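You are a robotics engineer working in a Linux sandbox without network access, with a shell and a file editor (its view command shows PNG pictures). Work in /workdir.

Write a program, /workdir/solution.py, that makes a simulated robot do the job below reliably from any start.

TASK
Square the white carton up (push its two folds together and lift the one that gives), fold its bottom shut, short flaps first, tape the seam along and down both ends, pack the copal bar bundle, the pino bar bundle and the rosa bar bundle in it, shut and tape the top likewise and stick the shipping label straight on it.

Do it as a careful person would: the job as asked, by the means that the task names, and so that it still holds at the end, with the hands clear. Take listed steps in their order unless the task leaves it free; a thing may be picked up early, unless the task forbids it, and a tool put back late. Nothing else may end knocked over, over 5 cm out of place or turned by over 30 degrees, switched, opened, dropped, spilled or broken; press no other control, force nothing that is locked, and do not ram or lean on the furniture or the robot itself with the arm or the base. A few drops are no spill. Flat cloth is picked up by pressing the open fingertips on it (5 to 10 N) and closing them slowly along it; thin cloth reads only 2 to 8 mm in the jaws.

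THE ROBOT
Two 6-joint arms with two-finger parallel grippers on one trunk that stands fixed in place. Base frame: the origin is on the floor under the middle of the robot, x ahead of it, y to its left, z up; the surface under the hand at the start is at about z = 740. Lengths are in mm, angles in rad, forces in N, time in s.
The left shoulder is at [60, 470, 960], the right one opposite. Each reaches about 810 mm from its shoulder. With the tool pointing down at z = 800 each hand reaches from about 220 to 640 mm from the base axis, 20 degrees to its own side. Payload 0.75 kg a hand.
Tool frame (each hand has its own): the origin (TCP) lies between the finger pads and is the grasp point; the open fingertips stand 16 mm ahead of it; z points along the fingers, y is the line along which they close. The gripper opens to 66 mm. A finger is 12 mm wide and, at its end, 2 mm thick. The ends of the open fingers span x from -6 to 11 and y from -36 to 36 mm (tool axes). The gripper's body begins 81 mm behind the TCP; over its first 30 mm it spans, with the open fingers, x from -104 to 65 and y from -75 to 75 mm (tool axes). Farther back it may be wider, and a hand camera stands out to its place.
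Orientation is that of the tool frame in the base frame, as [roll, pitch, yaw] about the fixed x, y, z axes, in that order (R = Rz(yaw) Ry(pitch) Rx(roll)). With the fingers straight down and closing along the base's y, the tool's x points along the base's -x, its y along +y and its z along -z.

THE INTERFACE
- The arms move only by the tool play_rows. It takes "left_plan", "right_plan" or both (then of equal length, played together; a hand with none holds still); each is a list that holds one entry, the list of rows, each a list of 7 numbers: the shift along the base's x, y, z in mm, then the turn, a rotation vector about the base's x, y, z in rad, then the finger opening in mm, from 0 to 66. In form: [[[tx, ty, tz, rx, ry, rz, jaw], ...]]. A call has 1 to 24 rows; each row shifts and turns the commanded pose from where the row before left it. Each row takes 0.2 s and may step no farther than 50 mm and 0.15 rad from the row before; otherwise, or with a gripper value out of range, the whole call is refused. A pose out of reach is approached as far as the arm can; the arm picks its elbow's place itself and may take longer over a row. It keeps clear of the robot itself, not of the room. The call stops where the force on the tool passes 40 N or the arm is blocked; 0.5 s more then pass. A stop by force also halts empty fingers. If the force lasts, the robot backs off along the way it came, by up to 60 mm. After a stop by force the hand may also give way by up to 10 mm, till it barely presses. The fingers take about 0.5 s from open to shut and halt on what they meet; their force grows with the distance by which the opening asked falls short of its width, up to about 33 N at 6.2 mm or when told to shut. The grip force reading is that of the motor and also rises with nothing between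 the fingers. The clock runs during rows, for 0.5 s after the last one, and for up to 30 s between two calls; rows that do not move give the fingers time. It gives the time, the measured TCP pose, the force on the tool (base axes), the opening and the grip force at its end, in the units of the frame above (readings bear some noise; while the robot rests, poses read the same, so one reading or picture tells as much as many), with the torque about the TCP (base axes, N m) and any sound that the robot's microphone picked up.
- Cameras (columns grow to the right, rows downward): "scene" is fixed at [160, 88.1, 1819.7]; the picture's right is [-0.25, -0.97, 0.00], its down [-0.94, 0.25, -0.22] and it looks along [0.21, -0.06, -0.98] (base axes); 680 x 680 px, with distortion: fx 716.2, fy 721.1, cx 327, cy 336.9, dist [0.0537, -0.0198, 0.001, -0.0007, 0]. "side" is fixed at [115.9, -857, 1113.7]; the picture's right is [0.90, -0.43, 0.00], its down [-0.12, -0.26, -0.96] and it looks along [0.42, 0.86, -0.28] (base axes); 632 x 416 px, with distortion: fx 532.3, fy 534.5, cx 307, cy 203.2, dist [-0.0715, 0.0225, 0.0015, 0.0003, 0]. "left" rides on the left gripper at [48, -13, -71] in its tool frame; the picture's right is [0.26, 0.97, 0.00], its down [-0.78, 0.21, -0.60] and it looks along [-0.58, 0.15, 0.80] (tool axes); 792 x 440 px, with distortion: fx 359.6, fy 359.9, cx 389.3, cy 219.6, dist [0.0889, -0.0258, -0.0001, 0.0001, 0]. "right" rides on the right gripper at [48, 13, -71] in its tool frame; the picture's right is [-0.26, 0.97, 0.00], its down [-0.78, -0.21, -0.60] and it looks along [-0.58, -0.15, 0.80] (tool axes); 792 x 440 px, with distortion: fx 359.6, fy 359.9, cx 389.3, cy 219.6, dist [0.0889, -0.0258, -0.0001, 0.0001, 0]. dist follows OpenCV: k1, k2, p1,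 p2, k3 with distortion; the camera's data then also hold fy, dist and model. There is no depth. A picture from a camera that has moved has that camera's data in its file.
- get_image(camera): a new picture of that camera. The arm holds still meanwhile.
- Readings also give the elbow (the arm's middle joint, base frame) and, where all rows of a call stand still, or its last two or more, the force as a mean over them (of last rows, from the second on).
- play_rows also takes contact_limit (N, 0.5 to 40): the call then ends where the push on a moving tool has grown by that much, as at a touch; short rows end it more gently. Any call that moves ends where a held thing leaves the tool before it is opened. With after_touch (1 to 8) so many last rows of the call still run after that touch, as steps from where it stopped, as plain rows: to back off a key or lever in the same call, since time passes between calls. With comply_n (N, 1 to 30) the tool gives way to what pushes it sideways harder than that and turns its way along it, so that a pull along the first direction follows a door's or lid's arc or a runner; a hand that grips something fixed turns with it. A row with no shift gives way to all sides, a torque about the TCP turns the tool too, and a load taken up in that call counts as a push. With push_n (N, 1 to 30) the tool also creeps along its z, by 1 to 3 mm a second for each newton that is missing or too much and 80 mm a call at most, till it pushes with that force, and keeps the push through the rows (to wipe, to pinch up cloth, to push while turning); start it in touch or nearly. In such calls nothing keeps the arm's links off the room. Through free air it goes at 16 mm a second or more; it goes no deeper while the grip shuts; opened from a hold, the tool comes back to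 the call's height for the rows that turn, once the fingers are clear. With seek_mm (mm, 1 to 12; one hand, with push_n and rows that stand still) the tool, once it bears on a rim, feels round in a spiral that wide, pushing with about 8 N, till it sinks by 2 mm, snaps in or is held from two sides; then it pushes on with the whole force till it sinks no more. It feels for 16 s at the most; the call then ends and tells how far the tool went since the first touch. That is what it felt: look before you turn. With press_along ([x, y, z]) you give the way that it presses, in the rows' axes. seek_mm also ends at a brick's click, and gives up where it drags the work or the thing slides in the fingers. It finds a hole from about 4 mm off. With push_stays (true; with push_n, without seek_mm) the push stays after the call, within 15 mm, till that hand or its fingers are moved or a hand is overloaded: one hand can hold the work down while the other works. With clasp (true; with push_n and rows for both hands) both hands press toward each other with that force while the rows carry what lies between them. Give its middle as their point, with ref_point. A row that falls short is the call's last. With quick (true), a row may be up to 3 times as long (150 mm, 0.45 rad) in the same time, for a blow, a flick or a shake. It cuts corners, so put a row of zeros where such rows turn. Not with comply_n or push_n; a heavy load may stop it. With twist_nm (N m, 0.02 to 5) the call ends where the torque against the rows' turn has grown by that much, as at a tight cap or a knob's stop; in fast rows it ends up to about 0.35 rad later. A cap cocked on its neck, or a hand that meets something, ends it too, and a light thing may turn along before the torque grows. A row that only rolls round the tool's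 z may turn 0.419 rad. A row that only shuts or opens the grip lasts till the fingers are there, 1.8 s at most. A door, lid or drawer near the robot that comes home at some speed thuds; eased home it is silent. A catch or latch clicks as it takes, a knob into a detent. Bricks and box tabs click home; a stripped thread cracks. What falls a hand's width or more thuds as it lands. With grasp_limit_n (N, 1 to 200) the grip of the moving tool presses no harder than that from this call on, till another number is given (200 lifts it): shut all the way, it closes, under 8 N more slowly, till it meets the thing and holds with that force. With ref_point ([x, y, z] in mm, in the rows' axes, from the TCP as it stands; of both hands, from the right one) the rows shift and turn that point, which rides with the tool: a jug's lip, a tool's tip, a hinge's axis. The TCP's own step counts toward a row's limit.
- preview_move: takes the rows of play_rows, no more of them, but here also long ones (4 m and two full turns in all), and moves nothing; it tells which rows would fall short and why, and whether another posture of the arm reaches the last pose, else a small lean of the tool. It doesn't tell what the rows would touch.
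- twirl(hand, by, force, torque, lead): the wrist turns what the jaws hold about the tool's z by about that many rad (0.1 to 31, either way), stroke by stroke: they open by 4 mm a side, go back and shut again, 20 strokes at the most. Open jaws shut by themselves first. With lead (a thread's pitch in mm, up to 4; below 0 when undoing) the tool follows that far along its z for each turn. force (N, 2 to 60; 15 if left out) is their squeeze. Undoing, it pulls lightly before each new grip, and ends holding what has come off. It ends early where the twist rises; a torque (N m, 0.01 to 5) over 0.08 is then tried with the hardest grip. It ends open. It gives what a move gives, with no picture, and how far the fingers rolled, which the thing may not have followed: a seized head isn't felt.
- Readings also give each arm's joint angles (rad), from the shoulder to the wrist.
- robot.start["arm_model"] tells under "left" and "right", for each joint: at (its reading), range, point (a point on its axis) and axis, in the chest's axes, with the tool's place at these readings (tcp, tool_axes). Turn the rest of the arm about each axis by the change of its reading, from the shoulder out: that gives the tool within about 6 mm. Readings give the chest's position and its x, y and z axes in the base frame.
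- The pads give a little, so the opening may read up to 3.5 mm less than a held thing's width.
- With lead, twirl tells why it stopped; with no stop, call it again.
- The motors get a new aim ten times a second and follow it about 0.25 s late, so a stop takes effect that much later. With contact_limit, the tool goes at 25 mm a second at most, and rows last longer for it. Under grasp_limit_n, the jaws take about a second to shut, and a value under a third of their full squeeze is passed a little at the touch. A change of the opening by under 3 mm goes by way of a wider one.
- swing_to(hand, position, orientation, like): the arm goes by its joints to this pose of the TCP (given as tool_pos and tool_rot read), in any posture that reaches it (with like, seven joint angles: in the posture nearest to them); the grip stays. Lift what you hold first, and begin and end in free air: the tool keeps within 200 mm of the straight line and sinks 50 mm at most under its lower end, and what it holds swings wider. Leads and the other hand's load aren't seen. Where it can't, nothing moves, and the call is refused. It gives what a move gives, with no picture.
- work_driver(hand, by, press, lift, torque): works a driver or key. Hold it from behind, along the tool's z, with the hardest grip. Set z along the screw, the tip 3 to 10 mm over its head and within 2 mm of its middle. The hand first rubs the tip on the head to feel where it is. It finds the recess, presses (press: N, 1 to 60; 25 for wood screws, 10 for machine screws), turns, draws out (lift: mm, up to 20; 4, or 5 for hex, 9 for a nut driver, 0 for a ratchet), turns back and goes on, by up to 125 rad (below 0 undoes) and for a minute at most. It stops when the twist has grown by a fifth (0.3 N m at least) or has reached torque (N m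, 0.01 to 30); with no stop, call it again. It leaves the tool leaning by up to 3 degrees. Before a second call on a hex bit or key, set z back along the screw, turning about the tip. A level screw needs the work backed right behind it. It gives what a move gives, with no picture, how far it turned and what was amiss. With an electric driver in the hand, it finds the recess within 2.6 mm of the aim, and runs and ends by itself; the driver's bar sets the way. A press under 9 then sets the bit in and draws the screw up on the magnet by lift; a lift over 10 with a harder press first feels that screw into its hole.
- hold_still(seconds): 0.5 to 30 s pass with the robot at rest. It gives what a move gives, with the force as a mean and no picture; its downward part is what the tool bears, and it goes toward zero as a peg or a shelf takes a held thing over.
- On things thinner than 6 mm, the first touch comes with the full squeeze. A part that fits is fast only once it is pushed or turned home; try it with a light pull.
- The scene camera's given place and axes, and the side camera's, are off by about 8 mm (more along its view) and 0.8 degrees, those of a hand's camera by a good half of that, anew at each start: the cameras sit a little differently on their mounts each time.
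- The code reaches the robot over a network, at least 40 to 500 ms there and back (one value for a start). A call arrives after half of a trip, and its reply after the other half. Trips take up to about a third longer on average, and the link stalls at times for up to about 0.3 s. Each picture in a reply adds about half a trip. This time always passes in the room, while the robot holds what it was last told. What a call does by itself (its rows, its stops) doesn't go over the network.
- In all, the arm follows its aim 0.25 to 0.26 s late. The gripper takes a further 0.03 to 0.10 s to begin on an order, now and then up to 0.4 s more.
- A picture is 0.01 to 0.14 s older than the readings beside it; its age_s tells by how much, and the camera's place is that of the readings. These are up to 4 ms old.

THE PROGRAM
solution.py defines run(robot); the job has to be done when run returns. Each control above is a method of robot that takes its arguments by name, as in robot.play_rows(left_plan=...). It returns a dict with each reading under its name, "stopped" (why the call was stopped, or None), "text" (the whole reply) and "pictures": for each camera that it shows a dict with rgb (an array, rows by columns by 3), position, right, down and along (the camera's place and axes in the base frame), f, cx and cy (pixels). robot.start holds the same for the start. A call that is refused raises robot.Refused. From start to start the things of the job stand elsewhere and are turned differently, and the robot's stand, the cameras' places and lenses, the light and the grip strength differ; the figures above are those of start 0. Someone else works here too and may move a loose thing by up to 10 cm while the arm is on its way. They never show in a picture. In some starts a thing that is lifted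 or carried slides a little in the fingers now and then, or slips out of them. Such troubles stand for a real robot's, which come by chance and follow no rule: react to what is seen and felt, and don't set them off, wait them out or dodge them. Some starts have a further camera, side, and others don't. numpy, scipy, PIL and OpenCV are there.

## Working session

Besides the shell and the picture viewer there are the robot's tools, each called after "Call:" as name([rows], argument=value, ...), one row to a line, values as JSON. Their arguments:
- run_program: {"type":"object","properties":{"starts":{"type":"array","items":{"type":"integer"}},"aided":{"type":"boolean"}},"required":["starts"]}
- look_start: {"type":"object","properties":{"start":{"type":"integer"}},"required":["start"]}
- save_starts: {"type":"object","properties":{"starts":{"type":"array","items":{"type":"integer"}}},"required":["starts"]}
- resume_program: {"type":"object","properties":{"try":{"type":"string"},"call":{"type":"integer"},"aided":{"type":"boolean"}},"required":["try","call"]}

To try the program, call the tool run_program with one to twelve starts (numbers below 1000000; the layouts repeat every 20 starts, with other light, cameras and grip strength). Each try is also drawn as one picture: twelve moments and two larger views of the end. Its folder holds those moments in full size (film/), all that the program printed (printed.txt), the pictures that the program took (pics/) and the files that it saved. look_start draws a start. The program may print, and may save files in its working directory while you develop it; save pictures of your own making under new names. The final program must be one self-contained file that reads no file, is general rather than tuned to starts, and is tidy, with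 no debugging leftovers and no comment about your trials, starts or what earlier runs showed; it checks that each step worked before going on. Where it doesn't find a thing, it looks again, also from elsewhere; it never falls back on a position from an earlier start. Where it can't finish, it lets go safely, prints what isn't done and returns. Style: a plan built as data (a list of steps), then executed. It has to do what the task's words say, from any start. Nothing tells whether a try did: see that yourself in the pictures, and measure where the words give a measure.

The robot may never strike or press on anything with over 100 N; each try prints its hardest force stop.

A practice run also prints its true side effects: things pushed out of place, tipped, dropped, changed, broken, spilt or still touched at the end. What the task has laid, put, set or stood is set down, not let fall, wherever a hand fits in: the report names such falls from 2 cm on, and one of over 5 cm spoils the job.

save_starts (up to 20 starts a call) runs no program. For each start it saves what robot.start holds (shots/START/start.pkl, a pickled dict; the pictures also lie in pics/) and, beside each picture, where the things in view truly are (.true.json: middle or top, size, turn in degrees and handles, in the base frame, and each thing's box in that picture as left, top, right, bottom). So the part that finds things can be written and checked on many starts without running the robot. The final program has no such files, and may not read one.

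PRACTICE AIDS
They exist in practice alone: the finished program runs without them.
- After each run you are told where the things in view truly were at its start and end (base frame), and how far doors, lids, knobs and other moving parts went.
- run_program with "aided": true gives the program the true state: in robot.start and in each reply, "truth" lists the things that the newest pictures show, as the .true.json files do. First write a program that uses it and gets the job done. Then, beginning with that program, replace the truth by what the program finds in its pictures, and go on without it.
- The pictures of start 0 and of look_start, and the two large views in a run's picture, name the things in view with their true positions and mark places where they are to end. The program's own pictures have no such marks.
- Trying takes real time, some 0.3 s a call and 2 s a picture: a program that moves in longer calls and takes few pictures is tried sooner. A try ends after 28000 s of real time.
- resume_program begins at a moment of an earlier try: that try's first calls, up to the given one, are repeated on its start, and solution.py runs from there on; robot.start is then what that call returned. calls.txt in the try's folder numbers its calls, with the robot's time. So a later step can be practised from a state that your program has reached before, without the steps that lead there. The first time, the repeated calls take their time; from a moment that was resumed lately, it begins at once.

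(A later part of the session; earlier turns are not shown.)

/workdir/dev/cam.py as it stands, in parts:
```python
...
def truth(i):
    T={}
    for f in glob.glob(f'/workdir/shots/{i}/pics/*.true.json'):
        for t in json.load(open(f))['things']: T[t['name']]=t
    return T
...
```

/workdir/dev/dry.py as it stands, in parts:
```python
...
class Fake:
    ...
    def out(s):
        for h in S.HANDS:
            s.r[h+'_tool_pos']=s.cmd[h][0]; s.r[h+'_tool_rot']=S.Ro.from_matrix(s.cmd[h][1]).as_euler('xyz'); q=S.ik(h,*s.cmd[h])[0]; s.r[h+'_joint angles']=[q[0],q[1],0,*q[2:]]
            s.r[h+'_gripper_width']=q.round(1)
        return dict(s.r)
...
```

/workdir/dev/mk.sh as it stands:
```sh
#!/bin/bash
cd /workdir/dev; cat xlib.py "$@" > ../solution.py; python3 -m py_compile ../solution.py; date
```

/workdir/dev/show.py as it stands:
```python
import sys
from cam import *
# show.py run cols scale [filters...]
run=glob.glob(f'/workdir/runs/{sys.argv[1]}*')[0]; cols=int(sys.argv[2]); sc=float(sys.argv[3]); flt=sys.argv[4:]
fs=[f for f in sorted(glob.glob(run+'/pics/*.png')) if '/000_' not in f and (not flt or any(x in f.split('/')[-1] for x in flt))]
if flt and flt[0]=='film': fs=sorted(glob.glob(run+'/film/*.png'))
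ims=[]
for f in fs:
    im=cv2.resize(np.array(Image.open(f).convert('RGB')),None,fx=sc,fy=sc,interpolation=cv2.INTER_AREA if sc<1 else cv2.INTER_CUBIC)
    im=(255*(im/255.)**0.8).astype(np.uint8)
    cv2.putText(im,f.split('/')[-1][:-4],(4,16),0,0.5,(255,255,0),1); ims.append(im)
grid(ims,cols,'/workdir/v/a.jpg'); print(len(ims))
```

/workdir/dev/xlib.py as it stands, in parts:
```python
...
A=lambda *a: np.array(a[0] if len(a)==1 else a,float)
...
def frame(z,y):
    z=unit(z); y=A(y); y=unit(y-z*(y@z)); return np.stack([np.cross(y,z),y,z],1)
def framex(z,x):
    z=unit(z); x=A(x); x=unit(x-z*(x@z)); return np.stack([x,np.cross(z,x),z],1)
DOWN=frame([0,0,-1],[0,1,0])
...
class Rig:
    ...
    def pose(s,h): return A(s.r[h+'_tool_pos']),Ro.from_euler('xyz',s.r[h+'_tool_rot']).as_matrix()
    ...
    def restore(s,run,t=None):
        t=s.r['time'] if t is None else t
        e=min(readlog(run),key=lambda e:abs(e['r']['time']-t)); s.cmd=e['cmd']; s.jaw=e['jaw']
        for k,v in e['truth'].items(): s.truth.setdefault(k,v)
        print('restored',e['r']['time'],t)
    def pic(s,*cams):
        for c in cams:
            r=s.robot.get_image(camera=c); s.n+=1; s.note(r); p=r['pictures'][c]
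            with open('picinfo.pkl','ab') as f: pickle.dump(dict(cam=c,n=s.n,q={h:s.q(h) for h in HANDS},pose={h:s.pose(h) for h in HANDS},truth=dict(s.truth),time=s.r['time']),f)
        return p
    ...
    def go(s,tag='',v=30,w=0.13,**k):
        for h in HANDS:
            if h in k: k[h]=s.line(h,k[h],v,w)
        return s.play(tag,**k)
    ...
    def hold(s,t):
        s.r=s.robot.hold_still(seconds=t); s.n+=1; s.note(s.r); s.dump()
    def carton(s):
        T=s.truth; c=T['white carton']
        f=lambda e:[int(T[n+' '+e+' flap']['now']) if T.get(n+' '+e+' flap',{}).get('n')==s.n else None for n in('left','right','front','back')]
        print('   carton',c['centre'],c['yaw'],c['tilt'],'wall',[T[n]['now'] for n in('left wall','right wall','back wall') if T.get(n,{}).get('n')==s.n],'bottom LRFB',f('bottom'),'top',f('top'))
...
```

```bash
cd /workdir/dev; cat ../runs/007*/out.txt; python3 show.py 007 3 0.8
```

```text
restored 27.4 28.4
[-175.4  -24.8   94.5]
32.7 hang | r [ 395 -217  968] e[1 0 6] r[ 1  0 -1] F[-1  0  7] w21.7 
    red tape gun {'centre': [386.0, -227.0, 905.0], 'yaw': 22.0, 'tilt': 92, 'foot_top_z': [750.0, 1060.0], 'handles': [[382.0, -211.0, 999.0]]} 
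      [0.2, 0.22, -0.07] [-0.22, -0.09, 6.66] [377.0, -93.0, 742.0]
36.0 rev | r [ 398 -314  962] e[0 3 0] r[ 2  0 -1] F[0 3 5] w22.1 
    red tape gun {'centre': [387.0, -321.0, 899.0], 'yaw': 97.0, 'tilt': 90, 'foot_top_z': [741.0, 1057.0], 'handles': [[387.0, -310.0, 994.0]]} 
      [0.64, -0.07, -0.08] [1.87, 3.0, 4.76] [377.0, -93.0, 745.0]
40.3 lean | r [ 395 -218  942] e[0 1 7] r[-2  0  1] F[0 2 9] w21.7 
    red tape gun {'centre': [390.0, -261.0, 902.0], 'yaw': -84.0, 'tilt': 90, 'foot_top_z': [743.0, 1062.0], 'handles': [[382.0, -190.0, 965.0]]} 
      [-0.75, -0.08, -0.11] [-0.03, 1.66, 8.44] [377.0, -93.0, 745.0]
43.1 fwd | r [ 393 -144  935] e[ 2 -5  0] r[-3  0  1] F[-1 -4  6] w22.6 
    red tape gun {'centre': [389.0, -189.0, 900.0], 'yaw': -84.0, 'tilt': 89, 'foot_top_z': [745.0, 1055.0], 'handles': [[381.0, -113.0, 957.0]]} 
      [-0.84, -0.21, 0.11] [-0.96, -4.39, 5.64] [377.0, -93.0, 745.0]
47.8 flap | r [ 493 -311  965] e[1 3 3] r[1 0 0] F[ 1 -1  4] w21.7 
    red tape gun {'centre': [485.0, -322.0, 903.0], 'yaw': 7.0, 'tilt': 93, 'foot_top_z': [748.0, 1057.0], 'handles': [[480.0, -305.0, 996.0]]} 
      [0.31, 0.19, 0.04] [0.13, -0.38, 3.38] [377.0, -93.0, 745.0]
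51.0 fwd | r [ 490 -217  966] e[ 1 -3  4] r[1 0 0] F[-2 -4  8] w21.7 
    red tape gun {'centre': [482.0, -227.0, 905.0], 'yaw': 12.0, 'tilt': 93, 'foot_top_z': [749.0, 1060.0], 'handles': [[476.0, -210.0, 998.0]]} 
      [0.27, 0.22, 0.1] [-2.03, -3.16, 7.59] [377.0, -93.0, 742.0]
53.7 tail | r [ 440 -296  931] e[ 3  9 44] r[-5  2  0] F[ 2  2 -5] w21.7 {'right hand out of reach, approached as far as the arm can': 'row 8 (row 8: joint 4 at its end (1 is at the shoulder); short by 11.0 mm and 0.07 rad)'}
    red tape gun {'centre': [426.0, -277.0, 866.0], 'yaw': 92.0, 'tilt': 89, 'foot_top_z': [704.0, 1028.0], 'handles': [[428.0, -317.0, 952.0]]} 
      [-0.2, 0.1, 0.0] None [377.0, -93.0, 742.0]
56.5 fwd | r [ 434 -240  936] e[-1  5 49] r[-5  2  0] F[-2 -2 -2] w21.7 
    red tape gun {'centre': [420.0, -218.0, 872.0], 'yaw': 92.0, 'tilt': 89, 'foot_top_z': [711.0, 1033.0], 'handles': [[421.0, -259.0, 957.0]]} 
      [-0.13, 0.08, 0.06] [-2.39, -2.27, -2.83] [377.0, -93.0, 742.0]
60.8 up | r [ 436 -174 1043] e[ 3  8 42] r[-5  1  0] F[-1 -1 -5] w21.7 
    red tape gun {'centre': [428.0, -169.0, 983.0], 'yaw': 85.0, 'tilt': 92, 'foot_top_z': [817.0, 1148.0], 'handles': [[425.0, -176.0, 1077.0]]} 
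      [0.04, -0.01, 0.06] [-0.8, -1.46, -5.58] [377.0, -93.0, 742.0]
8
```

View /workdir/v/a.jpg

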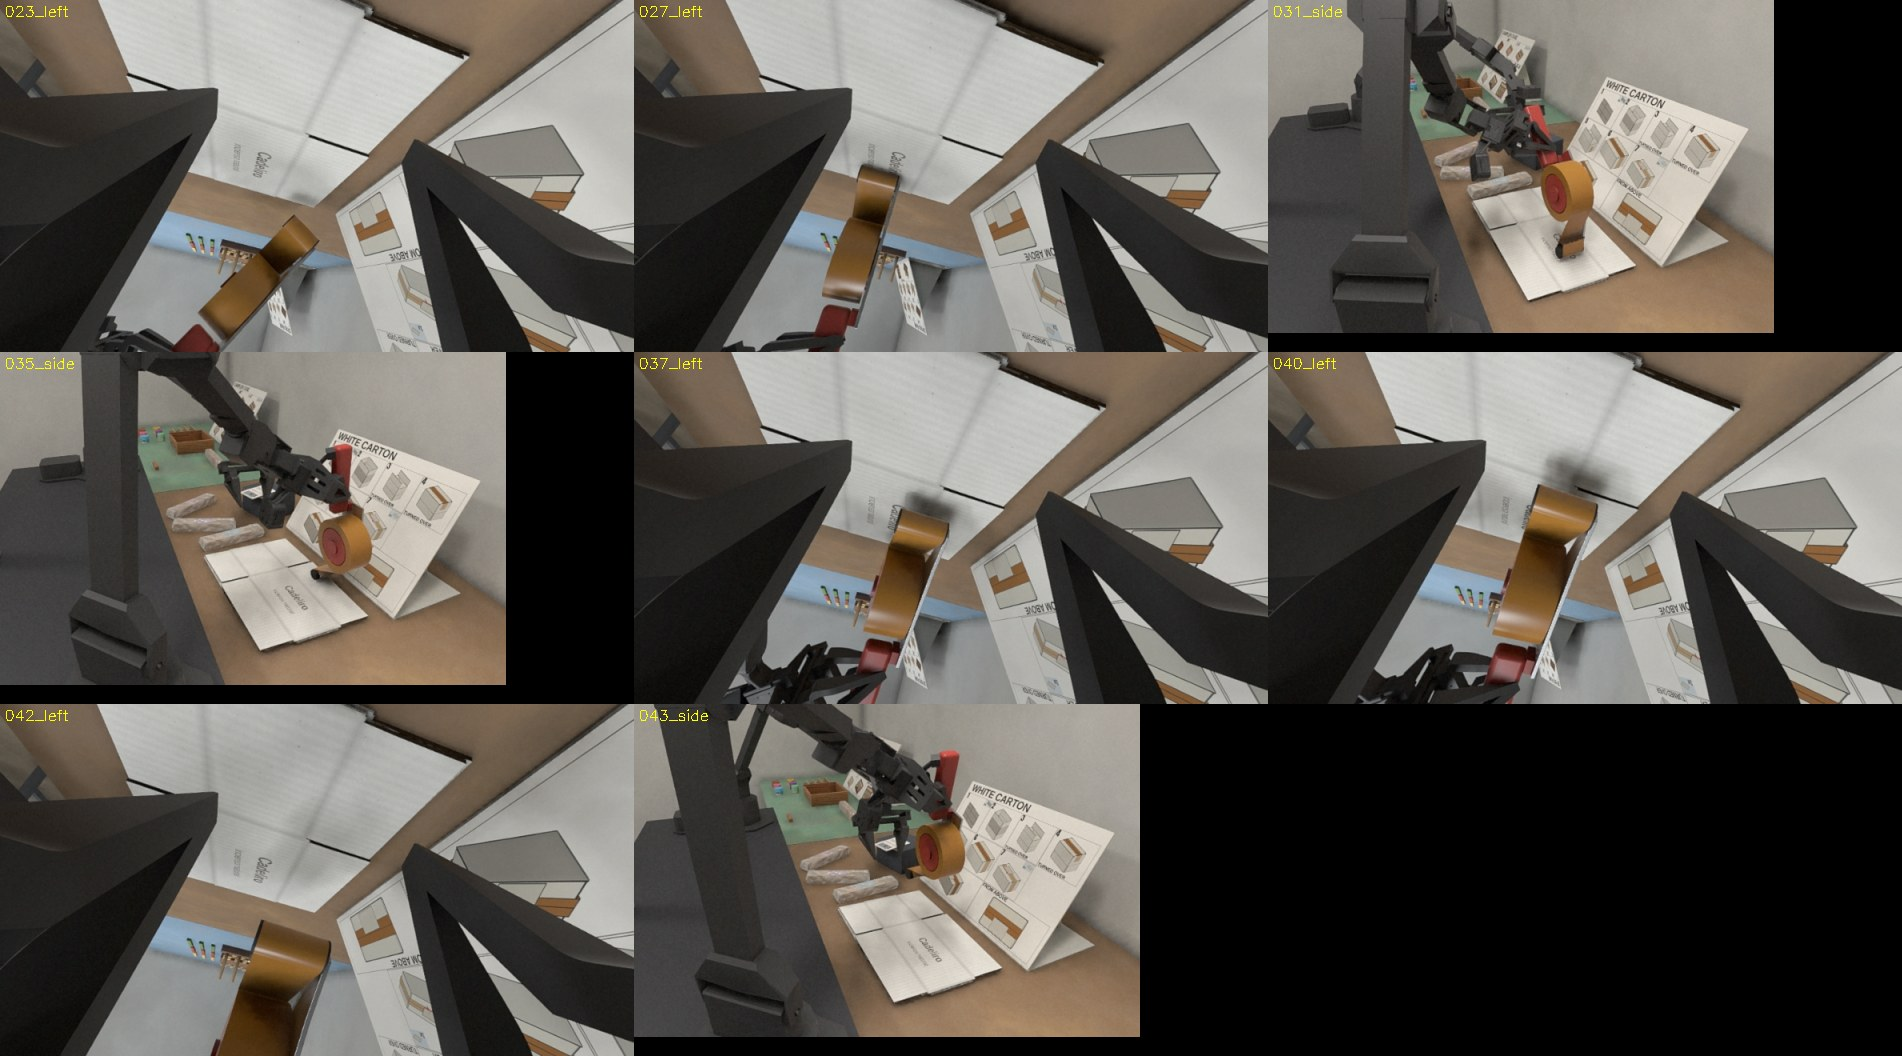

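```bash
cd /workdir; ls runs dev
```

```text
dev:
cam.py
dry.py
e1.py
e2.py
e3.py
e4.py
mk.sh
show.py
t1.py
t2.py
xlib.py

runs:
002_start0
003_start2
003_start4
004_start4
005_start4
006_start4
007_start4
```

```bash
cd /workdir/dev; cat > e5.py <<'E'
def run(robot):
    g=Rig(robot); c=g.truth['white carton']; a=np.radians(c['yaw']); u=A(np.cos(a),np.sin(a),0); v=np.cross(Z,u); o=A(c['centre']); o[2]=740
    # pictures of the right gripper
    RL=framex([0,-1,-0.75],-Z)
    g.go('pose',left=[([400,20,960],RL)],right=[([430,-130,960],DOWN,66),2]); g.pic('left')
    g.go('pose',right=[([430,-130,960],DOWN,0),3]); g.pic('left','right')
    g.go('pose',right=[([430,-130,960],framex(-Z,u),40),2]); g.pic('left')
    g.go('pose',right=[([430,-130,960],framex(-Z,u),0),3]); g.pic('left')
    t=np.radians(30); RL=frame(u*np.sin(t)-Z*np.cos(t),-u); RR=framex(-Z,u)
    L=lambda x,z:(o+u*x-v*15+Z*z-16*RL[:,2],RL,0)
    Rr=lambda x,z:(o+u*x-v*15+Z*z-16*RR[:,2],RR,40)
    g.go('over',left=[L(-117,100),L(-117,20),2],right=[Rr(256,100),Rr(256,20),2])
    for z in (4,-2,-6): g.go('dn',left=[L(-117,z+1),2],right=[Rr(256,z),2],v=5)
    g.pic('left','right','side')
    for x in (240,230,220,210):
        g.go('in',right=[Rr(x,-6),2],v=3); g.carton()
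    g.pic('left','right')
    for z in (10,20,30,45):
        g.go(f'up{z}',right=[Rr(208,z),2],v=4); g.carton()
    g.pic('left','right','side')
E
./mk.sh e5.py; python3 dry.py 2 | grep -v '^    ' | cut -c1-200 | head -8
```

```text
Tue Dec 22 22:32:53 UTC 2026
3.7 pose | l [400  20 960] e[0 0 0] r[0 0 0] F[0 0 0] w[ 0.7  0.4  1.6  1.1  0.8 -1.6] | r [ 430 -130  960] e[0 0 0] r[0 0 0] F[ 0 -1  0] w[ 0.7  0.5  1.1 -0.   1.5  0.7] 
5.4 pose | r [ 430 -130  960] e[0 0 0] r[0 0 0] F[ 0 -1  0] w[ 0.7  0.5  1.1 -0.   1.5  0.7] 
9.3 pose | r [ 430 -130  960] e[0 0 0] r[0 0 0] F[ 0 -1  0] w[ 0.7  0.5  1.1 -0.   1.5 -0.9] 
11.0 pose | r [ 430 -130  960] e[0 0 0] r[0 0 0] F[ 0 -1  0] w[ 0.7  0.5  1.1 -0.   1.5 -0.9] 
15.5 over | l [377  20 774] e[0 0 0] r[0 0 0] F[0 0 0] w[0.8 0.7 1.6 0.7 0.5 0.4] | r [ 397 -360  776] e[0 0 0] r[0 0 0] F[ 0 -1  0] w[ 0.3  0.4  2.1 -0.   0.7 -1.3] 
17.6 dn | l [377  20 759] e[0 0 0] r[0 0 0] F[0 0 0] w[0.8 0.8 1.6 0.7 0.5 0.3] | r [ 397 -360  760] e[0 0 0] r[0 0 0] F[ 0 -1  0] w[ 0.3  0.4  2.1 -0.   0.6 -1.3] 
19.3 dn | l [377  20 753] e[0 0 0] r[0 0 0] F[0 0 0] w[0.8 0.8 1.6 0.7 0.5 0.3] | r [ 397 -360  754] e[0 0 0] r[0 0 0] F[ 0 -1  0] w[ 0.3  0.5  2.1 -0.   0.6 -1.3] 
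20.8 dn | l [377  20 749] e[0 0 0] r[0 0 0] F[0 0 0] w[0.8 0.8 1.6 0.7 0.5 0.3] | r [ 397 -360  750] e[0 0 0] r[0 0 0] F[ 0 -1  0] w[ 0.3  0.5  2.1 -0.   0.6 -1.3] 
```

Call:
run_program(starts=[2], aided=true)

```text
start 2: the program ran to its end; ended at 43 s after 29 calls; force stops 0; side effects: order carton is still touched; order carton back is still touched; picture: runs/008_start2/film.png
truly, at the start (base frame, mm): white carton middle [399.0, -104.0, 742.0], turned -87.0 degrees; copal bar bundle middle [290.0, 90.0, 753.0], turned -89.0 degrees; white carton inside top [357.0, -106.0, 808.0], turned -87.0 degrees; pino bar bundle middle [289.0, 142.0, 753.0], turned -90.0 degrees; rosa bar bundle middle [345.0, 267.0, 753.0], turned 101.0 degrees; shipping label middle [472.0, 112.0, 815.0], turned -87.0 degrees; white carton left bottom flap middle [319.0, -68.0, 748.0], turned to 0.0 degrees (shut 90.0, open 0.0); white carton front bottom flap middle [317.0, -108.0, 742.0], turned to 0.0 degrees (shut 90.0, open 0.0); white carton left wall middle [397.0, -64.0, 748.0], turned to 2.0 degrees (shut 90.0, open 0.0); white carton back bottom flap middle [323.0, -238.0, 750.0], turned to 0.0 degrees (shut 90.0, open 0.0); white carton left top flap middle [474.0, -61.0, 748.0], turned to 0.0 degrees (shut 90.0, open 0.0); white carton back wall middle [405.0, -234.0, 750.0], turned to 178.0 degrees (shut 90.0, open 0.0); white carton front top flap middle [480.0, -101.0, 742.0], turned to 0.0 degrees (shut 90.0, open 0.0); white carton right bottom flap middle [329.0, -278.0, 744.0], turned to -0.0 degrees (shut 90.0, open 0.0); white carton right wall middle [406.0, -274.0, 744.0], turned to 2.0 degrees (shut 90.0, open 0.0); white carton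 back top flap middle [486.0, -230.0, 750.0], turned to 0.0 degrees (shut 90.0, open 0.0)
truly, at the end (base frame, mm): white carton middle [396.0, -91.0, 753.0], turned -88.0 degrees; copal bar bundle middle [290.0, 90.0, 753.0], turned -89.0 degrees; white carton inside top [354.0, -86.0, 820.0], turned -88.0 degrees; pino bar bundle middle [289.0, 142.0, 753.0], turned -90.0 degrees; rosa bar bundle middle [345.0, 267.0, 753.0], turned 101.0 degrees; shipping label middle [472.0, 112.0, 815.0], turned -87.0 degrees; white carton left wall middle [395.0, -51.0, 755.0], turned to 2.0 degrees (shut 90.0, open 0.0); white carton right wall middle [404.0, -260.0, 773.0], turned to 2.0 degrees (shut 90.0, open 0.0); white carton right bottom flap middle [326.0, -263.0, 773.0], turned to -0.0 degrees (shut 90.0, open 0.0); white carton left bottom flap middle [317.0, -54.0, 756.0], turned to 0.0 degrees (shut 90.0, open 0.0); white carton back wall middle [402.0, -219.0, 775.0], turned to 178.0 degrees (shut 90.0, open 0.0); white carton left top flap middle [472.0, -47.0, 755.0], turned to 0.0 degrees (shut 90.0, open 0.0); white carton right top flap middle [481.0, -257.0, 772.0], turned to -0.0 degrees (shut 90.0, open 0.0); white carton back bottom flap middle [321.0, -223.0, 775.0], turned to 0.0 degrees (shut 90.0, open 0.0); white carton front bottom flap middle [315.0, -95.0, 753.0], turned to 0.0 degrees (shut 90.0, open 0.0); white carton front top flap middle [478.0, -88.0, 753.0], turned to 0.0 degrees (shut 90.0, open 0.0)
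truly, parts that move: white carton left bottom flap turns from 90 (shut) to 0 (open) degrees: 0 at the start, 0 to 0 on the way, 0 at the end; white carton front bottom flap turns from 90 (shut) to 0 (open) degrees: 0 at the start, 0 to 0 on the way, 0 at the end; white carton left wall turns from 90 (shut) to 0 (open) degrees: 2 at the start, 2 to 2 on the way, 2 at the end; white carton back bottom flap turns from 90 (shut) to 0 (open) degrees: 0 at the start, 0 to 0 on the way, 0 at the end; white carton left top flap turns from 90 (shut) to 0 (open) degrees: 0 at the start, 0 to 0 on the way, 0 at the end; white carton back wall turns from 90 (shut) to 0 (open) degrees: 178 at the start, 178 to 178 on the way, 178 at the end; white carton front top flap turns from 90 (shut) to 0 (open) degrees: 0 at the start, 0 to 0 on the way, 0 at the end; white carton right bottom flap turns from 90 (shut) to 0 (open) degrees: -0 at the start, -0 to -0 on the way, -0 at the end
```

```bash
cd /workdir/dev; cat ../runs/008*/out.txt; python3 show.py 008 3 0.8
```

```text
3.6 pose | l [400  27 960] e[0 7 0] r[0 1 0] F[-3  2  1] w65.9 | r [ 425 -132  965] e[-5 -2  5] r[0 0 0] F[-3 -2  0] w65.9 
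6.0 pose | r [ 427 -132  964] e[-3 -2  4] r[0 0 0] F[ 0 -1  0] w0.0 
10.7 pose | r [ 429 -130  963] e[-1  0  3] r[0 2 0] F[-4 -4 -1] w40.0 
13.0 pose | r [ 429 -130  964] e[-1  0  4] r[0 2 0] F[-3 -2 -1] w0.0 
17.9 over | l [379  22 778] e[2 2 4] r[ 0 -1  0] F[0 0 2] w0.0 | r [ 400 -360  784] e[2 1 8] r[0 1 0] F[1 1 1] w40.0 
19.9 dn | l [378  23 763] e[1 3 4] r[ 0 -1  0] F[1 0 1] w0.0 | r [ 398 -360  769] e[1 0 9] r[1 1 0] F[1 0 1] w40.0 
21.4 dn | l [378  22 757] e[0 2 4] r[ 0 -1  0] F[ 1 -1  1] w0.0 | r [ 398 -360  763] e[1 0 9] r[1 1 0] F[2 0 1] w40.0 
22.8 dn | l [377  23 754] e[0 3 5] r[ 0 -1  0] F[-1  4  8] w0.0 | r [ 397 -360  758] e[0 0 8] r[0 1 0] F[1 0 2] w40.0 
26.6 in | r [ 394 -348  757] e[-2 -3  7] r[0 2 0] F[-3 -3  4] w40.0 
   carton [399.0, -104.0, 742.0] -87.0 0 wall [2.0, 2.0, 178.0] bottom LRFB [0, 0, 0, 0] top [0, 0, None, 0]
28.5 in | r [ 394 -337  757] e[-2 -2  7] r[0 2 0] F[-2 -2  2] w40.0 
   carton [398.0, -100.0, 742.0] -87.0 0 wall [2.0, 2.0, 178.0] bottom LRFB [0, 0, 0, 0] top [0, 0, None, 0]
30.6 in | r [ 394 -330  757] e[-1 -5  7] r[ 0  2 -1] F[-3 -5  2] w40.0 
   carton [397.0, -93.0, 742.0] -87.0 0 wall [2.0, 2.0, 178.0] bottom LRFB [0, 0, 0, 0] top [0, 0, None, 0]
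32.6 in | r [ 396 -328  757] e[  0 -14   7] r[ 0  2 -2] F[ -3 -12   6] w39.7 
   carton [397.0, -92.0, 742.0] -86.0 0 wall [2.0, 2.0, 178.0] bottom LRFB [0, 0, 0, 0] top [0, 0, None, 0]
35.5 up10 | r [ 389 -328  758] e[ -6 -16  -8] r[-1  4 -2] F[  1 -10  -2] w40.2 
   carton [396.0, -92.0, 742.0] -88.0 0 wall [2.0, 2.0, 178.0] bottom LRFB [0, 0, 0, 0] top [0, 0, None, 0]
37.3 up20 | r [ 389 -328  768] e[ -6 -16  -8] r[-1  4 -1] F[  1 -11  -2] w40.2 
   carton [396.0, -92.0, 745.0] -88.0 2 wall [2.0, 2.0, 178.0] bottom LRFB [0, 0, 0, 0] top [0, 0, None, 0]
39.1 up30 | r [ 390 -327  778] e[ -5 -15  -8] r[-1  4 -2] F[  1 -10  -2] w40.2 
   carton [396.0, -92.0, 748.0] -88.0 3 wall [2.0, 2.0, 178.0] bottom LRFB [0, 0, 0, 0] top [0, 0, None, 0]
41.1 up45 | r [ 390 -326  793] e[ -4 -13  -8] r[-1  4 -1] F[  1 -11  -2] w40.2 
   carton [396.0, -91.0, 753.0] -88.0 6 wall [2.0, 2.0, 178.0] bottom LRFB [0, 0, 0, 0] top [0, 0, 0, None]
13
```

View /workdir/v/a.jpg

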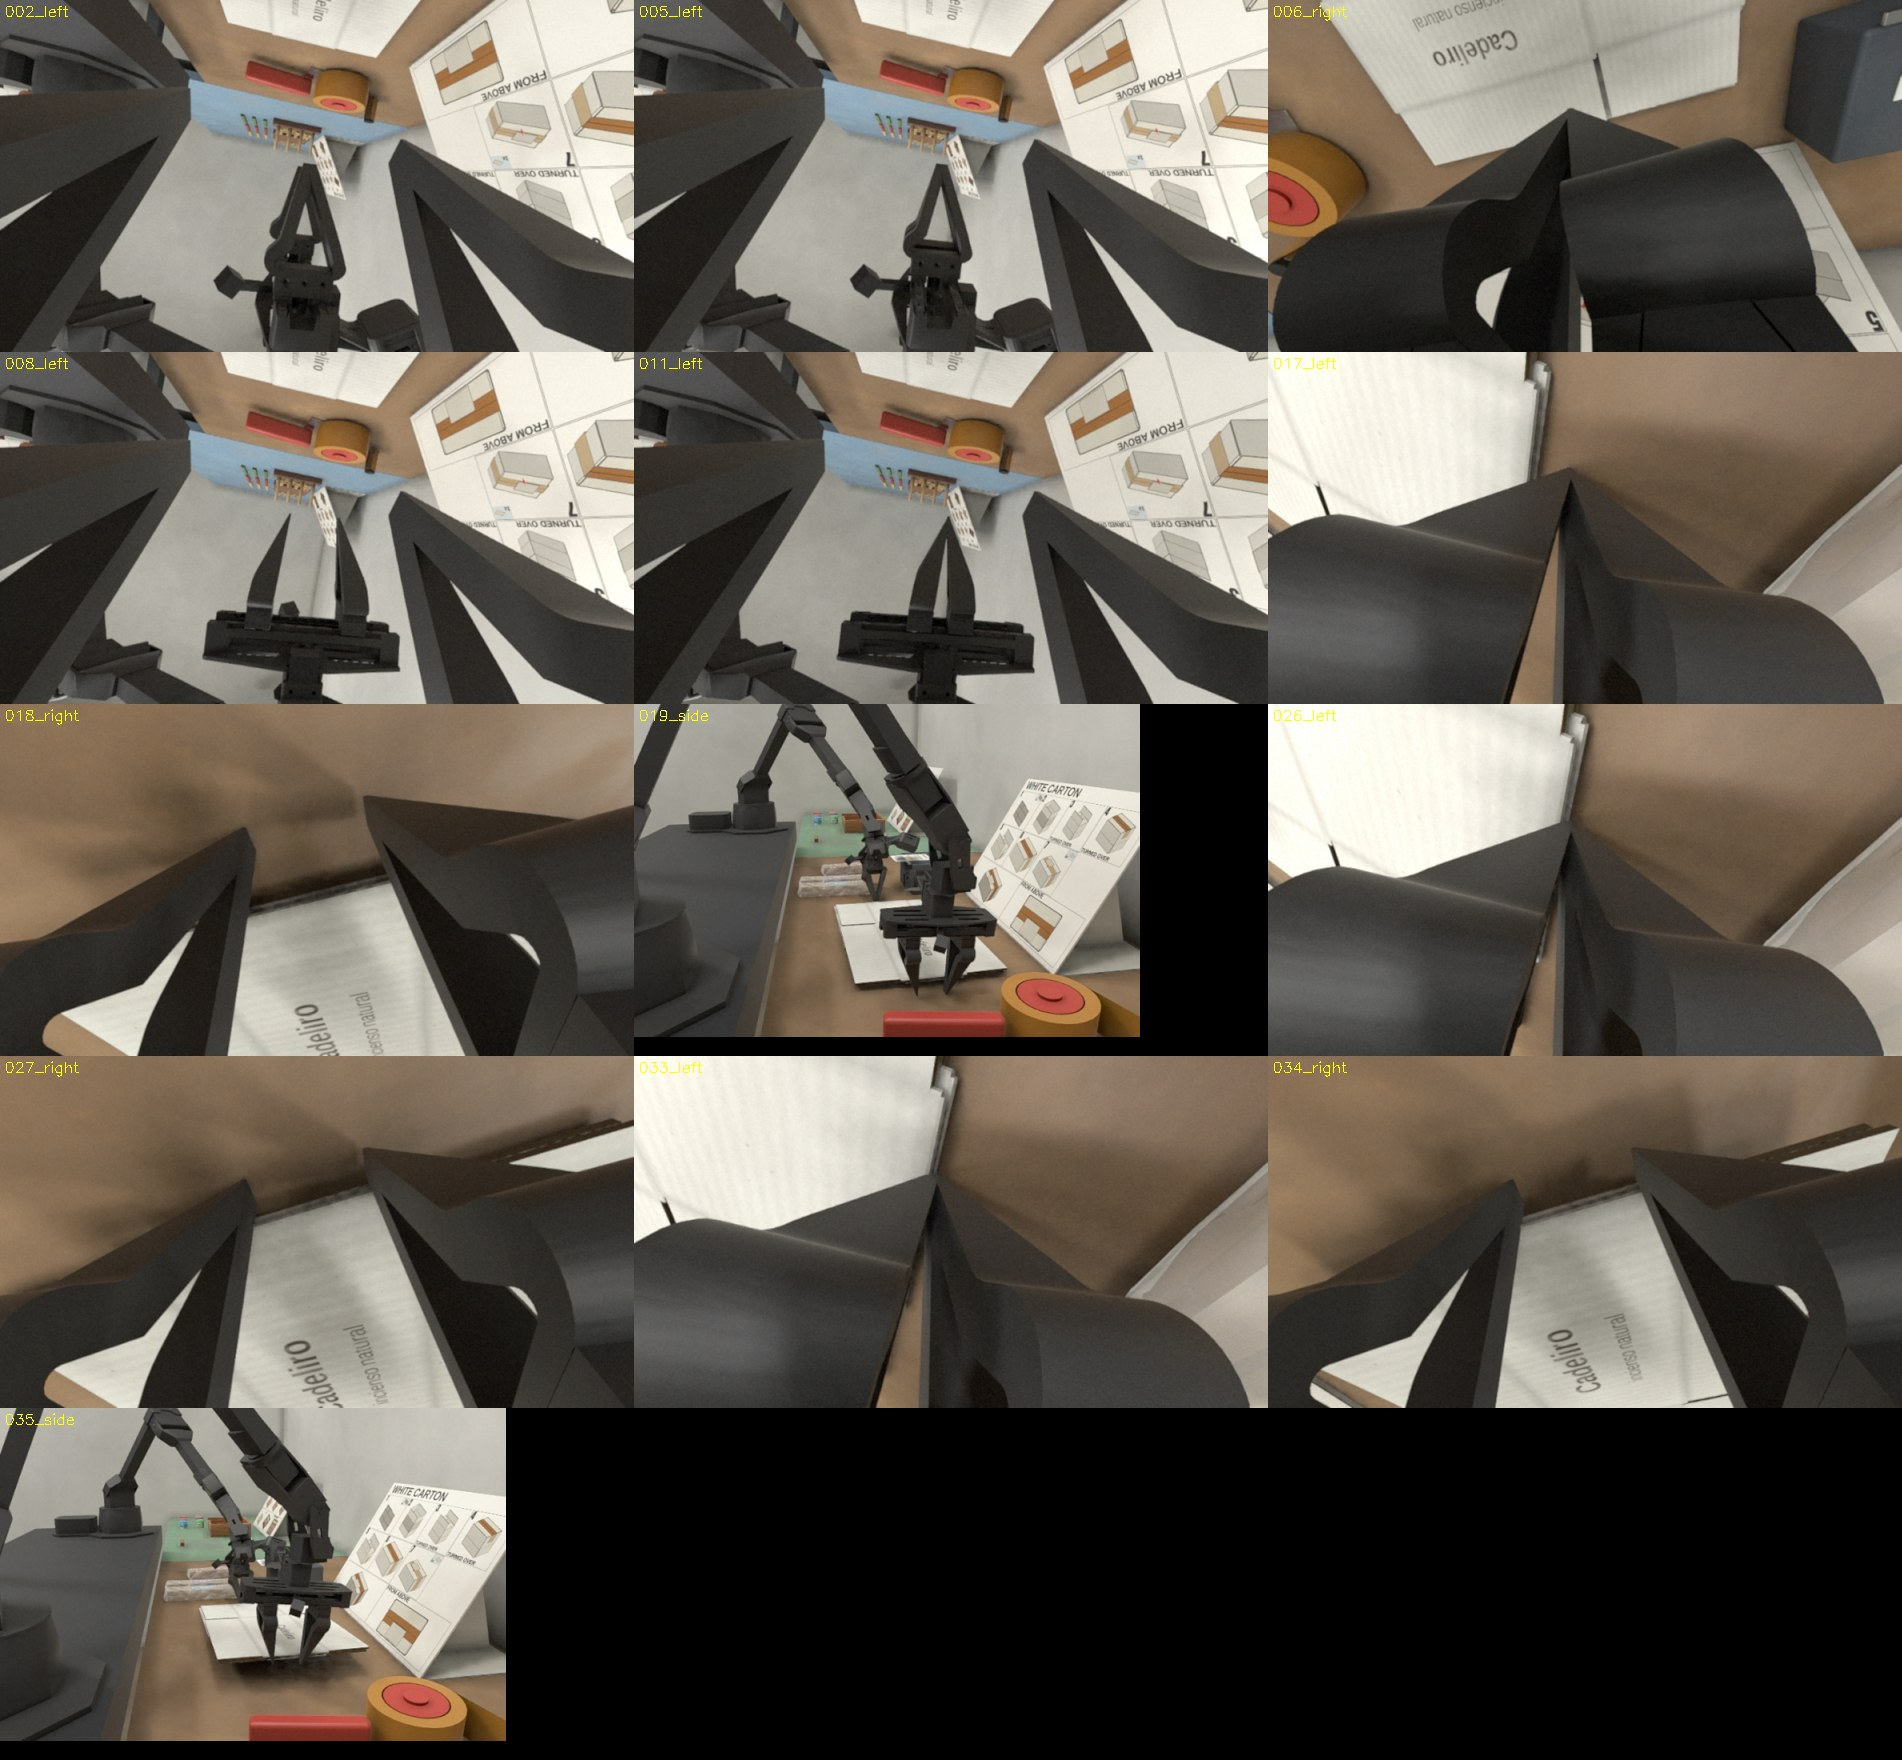

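```bash
cd /workdir/dev; sed -i 's/o=f"{s.r\[.time.\]:.1f} {tag}"/o=f"{s.r['"'"'time'"'"']:.1f}\/{time.time()-T0:.0f} {tag}"/; s/^HANDS=/T0=time.time()\nHANDS=/' xlib.py; cat > e6.py <<'E'
def run(robot):
    g=Rig(robot); g.restore('008'); c=g.truth['white carton']; a=np.radians(c['yaw']); u=A(np.cos(a),np.sin(a),0)
    for i in range(4):
        g.go('in',right=[(g.cmd['right'][0]-u*8,),6],v=3); g.carton()
        if g.truth['left wall']['now']>5 or g.r['stopped']: break
    g.hold(4); g.carton()
    if g.truth['left wall']['now']>5:
        c=g.truth['white carton']; o=A(c['centre']); o[2]=743; R=g.cmd['right'][1]; v=np.cross(Z,u)
        for th in (45,60,75,90,100):
            t=np.radians(th); g.go(f'arc{th}',right=[(o-v*10+u*(113+130*np.cos(t))+Z*(130*np.sin(t)+12),),1],v=6); g.carton()
        g.pic('side')
        for th in (85,70,50):
            t=np.radians(th); g.go(f'arc{th}',right=[(o-v*10+u*(113+130*np.cos(t))+Z*(130*np.sin(t)+12),),1],v=6); g.carton()
E
./mk.sh e6.py; tail -4 ../runs/008*/calls.txt
```

```text
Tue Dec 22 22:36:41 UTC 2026
26 41.1 s play_rows
27 41.4 s get_image
28 41.8 s get_image
29 42.2 s get_image
```

Call:
resume_program(try="008_start2", call=26, aided=true)

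```text
start 2: the program ran to its end; ended at 56 s after 5 calls; force stops 0; side effects: order carton is still touched; order carton back is still touched; order carton left is still touched; picture: runs/009_start2/film.png
truly, at the start (base frame, mm): white carton middle [399.0, -104.0, 742.0], turned -87.0 degrees; copal bar bundle middle [290.0, 90.0, 753.0], turned -89.0 degrees; white carton inside top [357.0, -106.0, 808.0], turned -87.0 degrees; pino bar bundle middle [289.0, 142.0, 753.0], turned -90.0 degrees; rosa bar bundle middle [345.0, 267.0, 753.0], turned 101.0 degrees; shipping label middle [472.0, 112.0, 815.0], turned -87.0 degrees; white carton left bottom flap middle [319.0, -68.0, 748.0], turned to 0.0 degrees (shut 90.0, open 0.0); white carton front bottom flap middle [317.0, -108.0, 742.0], turned to 0.0 degrees (shut 90.0, open 0.0); white carton left wall middle [397.0, -64.0, 748.0], turned to 2.0 degrees (shut 90.0, open 0.0); white carton back bottom flap middle [323.0, -238.0, 750.0], turned to 0.0 degrees (shut 90.0, open 0.0); white carton left top flap middle [474.0, -61.0, 748.0], turned to 0.0 degrees (shut 90.0, open 0.0); white carton back wall middle [405.0, -234.0, 750.0], turned to 178.0 degrees (shut 90.0, open 0.0); white carton front top flap middle [480.0, -101.0, 742.0], turned to 0.0 degrees (shut 90.0, open 0.0); white carton right bottom flap middle [329.0, -278.0, 744.0], turned to -0.0 degrees (shut 90.0, open 0.0); white carton right wall middle [406.0, -274.0, 744.0], turned to 2.0 degrees (shut 90.0, open 0.0); white carton back top flap middle [486.0, -230.0, 750.0], turned to 0.0 degrees (shut 90.0, open 0.0)
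truly, at the end (base frame, mm): copal bar bundle middle [290.0, 90.0, 753.0], turned -89.0 degrees; white carton inside top [358.0, -80.0, 822.0], turned -86.0 degrees; pino bar bundle middle [289.0, 142.0, 753.0], turned -90.0 degrees; rosa bar bundle middle [345.0, 267.0, 753.0], turned 101.0 degrees; shipping label middle [472.0, 112.0, 815.0], turned -87.0 degrees; white carton left wall middle [399.0, -45.0, 757.0], turned to 2.0 degrees (shut 90.0, open 0.0); white carton right wall middle [414.0, -254.0, 781.0], turned to 2.0 degrees (shut 90.0, open 0.0); white carton right bottom flap middle [336.0, -259.0, 780.0], turned to -0.0 degrees (shut 90.0, open 0.0); white carton left bottom flap middle [322.0, -51.0, 756.0], turned to 0.0 degrees (shut 90.0, open 0.0); white carton back wall middle [411.0, -213.0, 782.0], turned to 178.0 degrees (shut 90.0, open 0.0); white carton left top flap middle [476.0, -40.0, 758.0], turned to 0.0 degrees (shut 90.0, open 0.0); white carton right top flap middle [491.0, -248.0, 782.0], turned to -0.0 degrees (shut 90.0, open 0.0); white carton back bottom flap middle [330.0, -219.0, 781.0], turned to 0.0 degrees (shut 90.0, open 0.0); white carton front bottom flap middle [321.0, -92.0, 755.0], turned to 0.1 degrees (shut 90.0, open 0.0); white carton front top flap middle [483.0, -80.0, 757.0], turned to 0.0 degrees (shut 90.0, open 0.0); white carton back top flap middle [492.0, -207.0, 783.0], turned to 0.0 degrees (shut 90.0, open 0.0)
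truly, parts that move: white carton left bottom flap turns from 90 (shut) to 0 (open) degrees: 0 at the start, 0 to 0 on the way, 0 at the end; white carton front bottom flap turns from 90 (shut) to 0 (open) degrees: 0 at the start, 0 to 0.1 on the way, 0.1 at the end; white carton left wall turns from 90 (shut) to 0 (open) degrees: 2 at the start, 2 to 2 on the way, 2 at the end; white carton back bottom flap turns from 90 (shut) to 0 (open) degrees: 0 at the start, 0 to 0 on the way, 0 at the end; white carton left top flap turns from 90 (shut) to 0 (open) degrees: 0 at the start, 0 to 0 on the way, 0 at the end; white carton back wall turns from 90 (shut) to 0 (open) degrees: 178 at the start, 178 to 178 on the way, 178 at the end; white carton front top flap turns from 90 (shut) to 0 (open) degrees: 0 at the start, 0 to 0 on the way, 0 at the end; white carton right bottom flap turns from 90 (shut) to 0 (open) degrees: -0 at the start, -0 to -0 on the way, -0 at the end
```

```bash
cd /workdir/dev; cat ../runs/009*/out.txt
```

```text
restored 41.1 41.1
43.7/41 in | r [ 392 -324  795] e[ -2 -20  -6] r[-1  3 -2] F[  0 -15   0] w40.2 
   carton [397.0, -91.0, 754.0] -87.0 6 wall [2.0, 2.0, 178.0] bottom LRFB [0, 0, 0, 0] top [0, 0, 0, None]
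46.3/43 in | r [ 397 -322  799] e[  2 -26  -2] r[-2  3 -2] F[  0 -21   2] w40.2 
   carton [398.0, -90.0, 755.0] -87.0 7 wall [2.0, 2.0, 178.0] bottom LRFB [0, 0, 0, 0] top [0, 0, 0, None]
48.9/47 in | r [ 398 -320  801] e[  4 -32   0] r[-2  2 -2] F[  1 -27   4] w40.2 
   carton [400.0, -88.0, 755.0] -86.0 7 wall [2.0, 2.0, 178.0] bottom LRFB [0, 0, 0, 0] top [0, 0, 0, None]
51.6/50 in | r [ 402 -318  803] e[  8 -38   2] r[-2  2 -2] F[ -1 -28   4] w40.2 
   carton [401.0, -87.0, 756.0] -86.0 8 wall [2.0, 2.0, 178.0] bottom LRFB [0, 0, 0, 0] top [0, 0, 0, None]
   carton [402.0, -86.0, 756.0] -86.0 8 wall [2.0, 2.0, 178.0] bottom LRFB [0, 0, 0, 0] top [0, 0, 0, None]
```

```bash
cd /workdir/dev; cat > e7.py <<'E'
def run(robot):
    g=Rig(robot)
    def fr():
        c=g.truth['white carton']; a=np.radians(c['yaw']); u=A(np.cos(a),np.sin(a),0); v=np.cross(Z,u); o=A(c['centre']); o[2]=740; return o,u,v
    o,u,v=fr()
    t=np.radians(42); RL=frame(u*np.sin(t)-Z*np.cos(t),-u); RR=frame(-u*np.sin(t)-Z*np.cos(t),-u)
    L=lambda x,z,y=-15,j=0:(o+u*x+v*y+Z*z-16*RL[:,2],RL,j)
    Rr=lambda x,z,y=-15:(o+u*x+v*y+Z*z-16*RR[:,2],RR,0)
    g.go('over',left=[L(-113,100),L(-113,20),L(-113,-4)+(4,),2],right=[Rr(250,100),Rr(250,20),Rr(250,-8)+(4,),2])
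    g.go('touch',right=[Rr(250,-12),2])
    z0=g.pose('right')[0][2]
    g.go('up',right=[Rr(250,25),Rr(250,10),2],v=8)
    zc=10
    for i in range(3):
        e=g.pose('right')[0][2]-z0-6.5
        if e<0.5: break
        zc-=e; g.go('adj',right=[Rr(244,zc),2],v=4)
    for x in (228,212,200,190):
        g.go('in',right=[Rr(x,zc+2),2],v=4); g.carton()
        if x==212: g.pic('left','right')
    for z in (20,30):
        g.go('up',right=[Rr(190,z),2],v=4); g.carton()
    if g.truth['left wall']['now']>5: g.pic('side'); return
    g.go('back',right=[Rr(240,20),Rr(255,20)],left=[L(-115,-4),L(-120,60)],v=10)
    o,u,v=fr(); t=np.radians(14); RL=frame(u*np.sin(t)-Z*np.cos(t),-u)
    L=lambda x,z,y=-58:(o+u*x+v*y+Z*z-16*RL[:,2]-34*RL[:,1],RL,66)
    g.go('slot',left=[L(12,60),L(12,25),L(12,2)+(4,),2],right=[Rr(245,20,-40),Rr(245,-9,-40)]); g.carton(); g.pic('left')
    for x in (25,35,45):
        g.go('slide',left=[L(x,-2),2],v=3); g.carton()
    g.pic('left')
    g.go('press',left=[L(40,-14),2],v=3); g.carton()
    for x,z in ((240,10),(240,20),(238,35)):
        g.go('up',right=[Rr(x,z,-40),2],v=4); g.carton()
    g.pic('left','side')
E
./mk.sh e7.py; python3 dry.py 2 | grep REACH | head
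```

```text
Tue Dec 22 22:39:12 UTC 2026
  REACH slot left [ 348.9 -119.1  821.8] [1.1 1.2 0.5 0.1 1.2 1.1] 600.0372863033003
  REACH slot left [ 343.2 -148.1  823.8] [1.1 1.3 0.2 0.1 1.4 1.2] 637.8226516837178
  REACH slot left [ 343.2 -148.1  806.3] [1.1 1.3 0.2 0.1 1.4 1.2] 636.4805215593979
  REACH slot left [ 343.2 -148.1  788.8] [1.1 1.3 0.2 0.1 1.4 1.2] 635.617552973639
  REACH slot left [ 343.2 -148.1  783. ] [1.1 1.3 0.2 0.1 1.4 1.2] 635.4389520505634
  REACH slot left [ 343.2 -148.1  777.3] [1.1 1.3 0.2 0.1 1.4 1.2] 635.3123443771888
  REACH slot left [ 343.2 -148.1  771.5] [1.1 1.4 0.2 0.1 1.3 1.2] 635.2377610414553
  REACH slot left [ 343.2 -148.1  765.8] [1.1 1.4 0.2 0.1 1.3 1.2] 635.2152203685633
  REACH slot left [ 343.2 -148.1  765.8] [1.1 1.4 0.2 0.1 1.3 1.2] 635.2152203685633
  REACH slot left [ 343.2 -148.1  765.8] [1.1 1.4 0.2 0.1 1.3 1.2] 635.2152203685633
```

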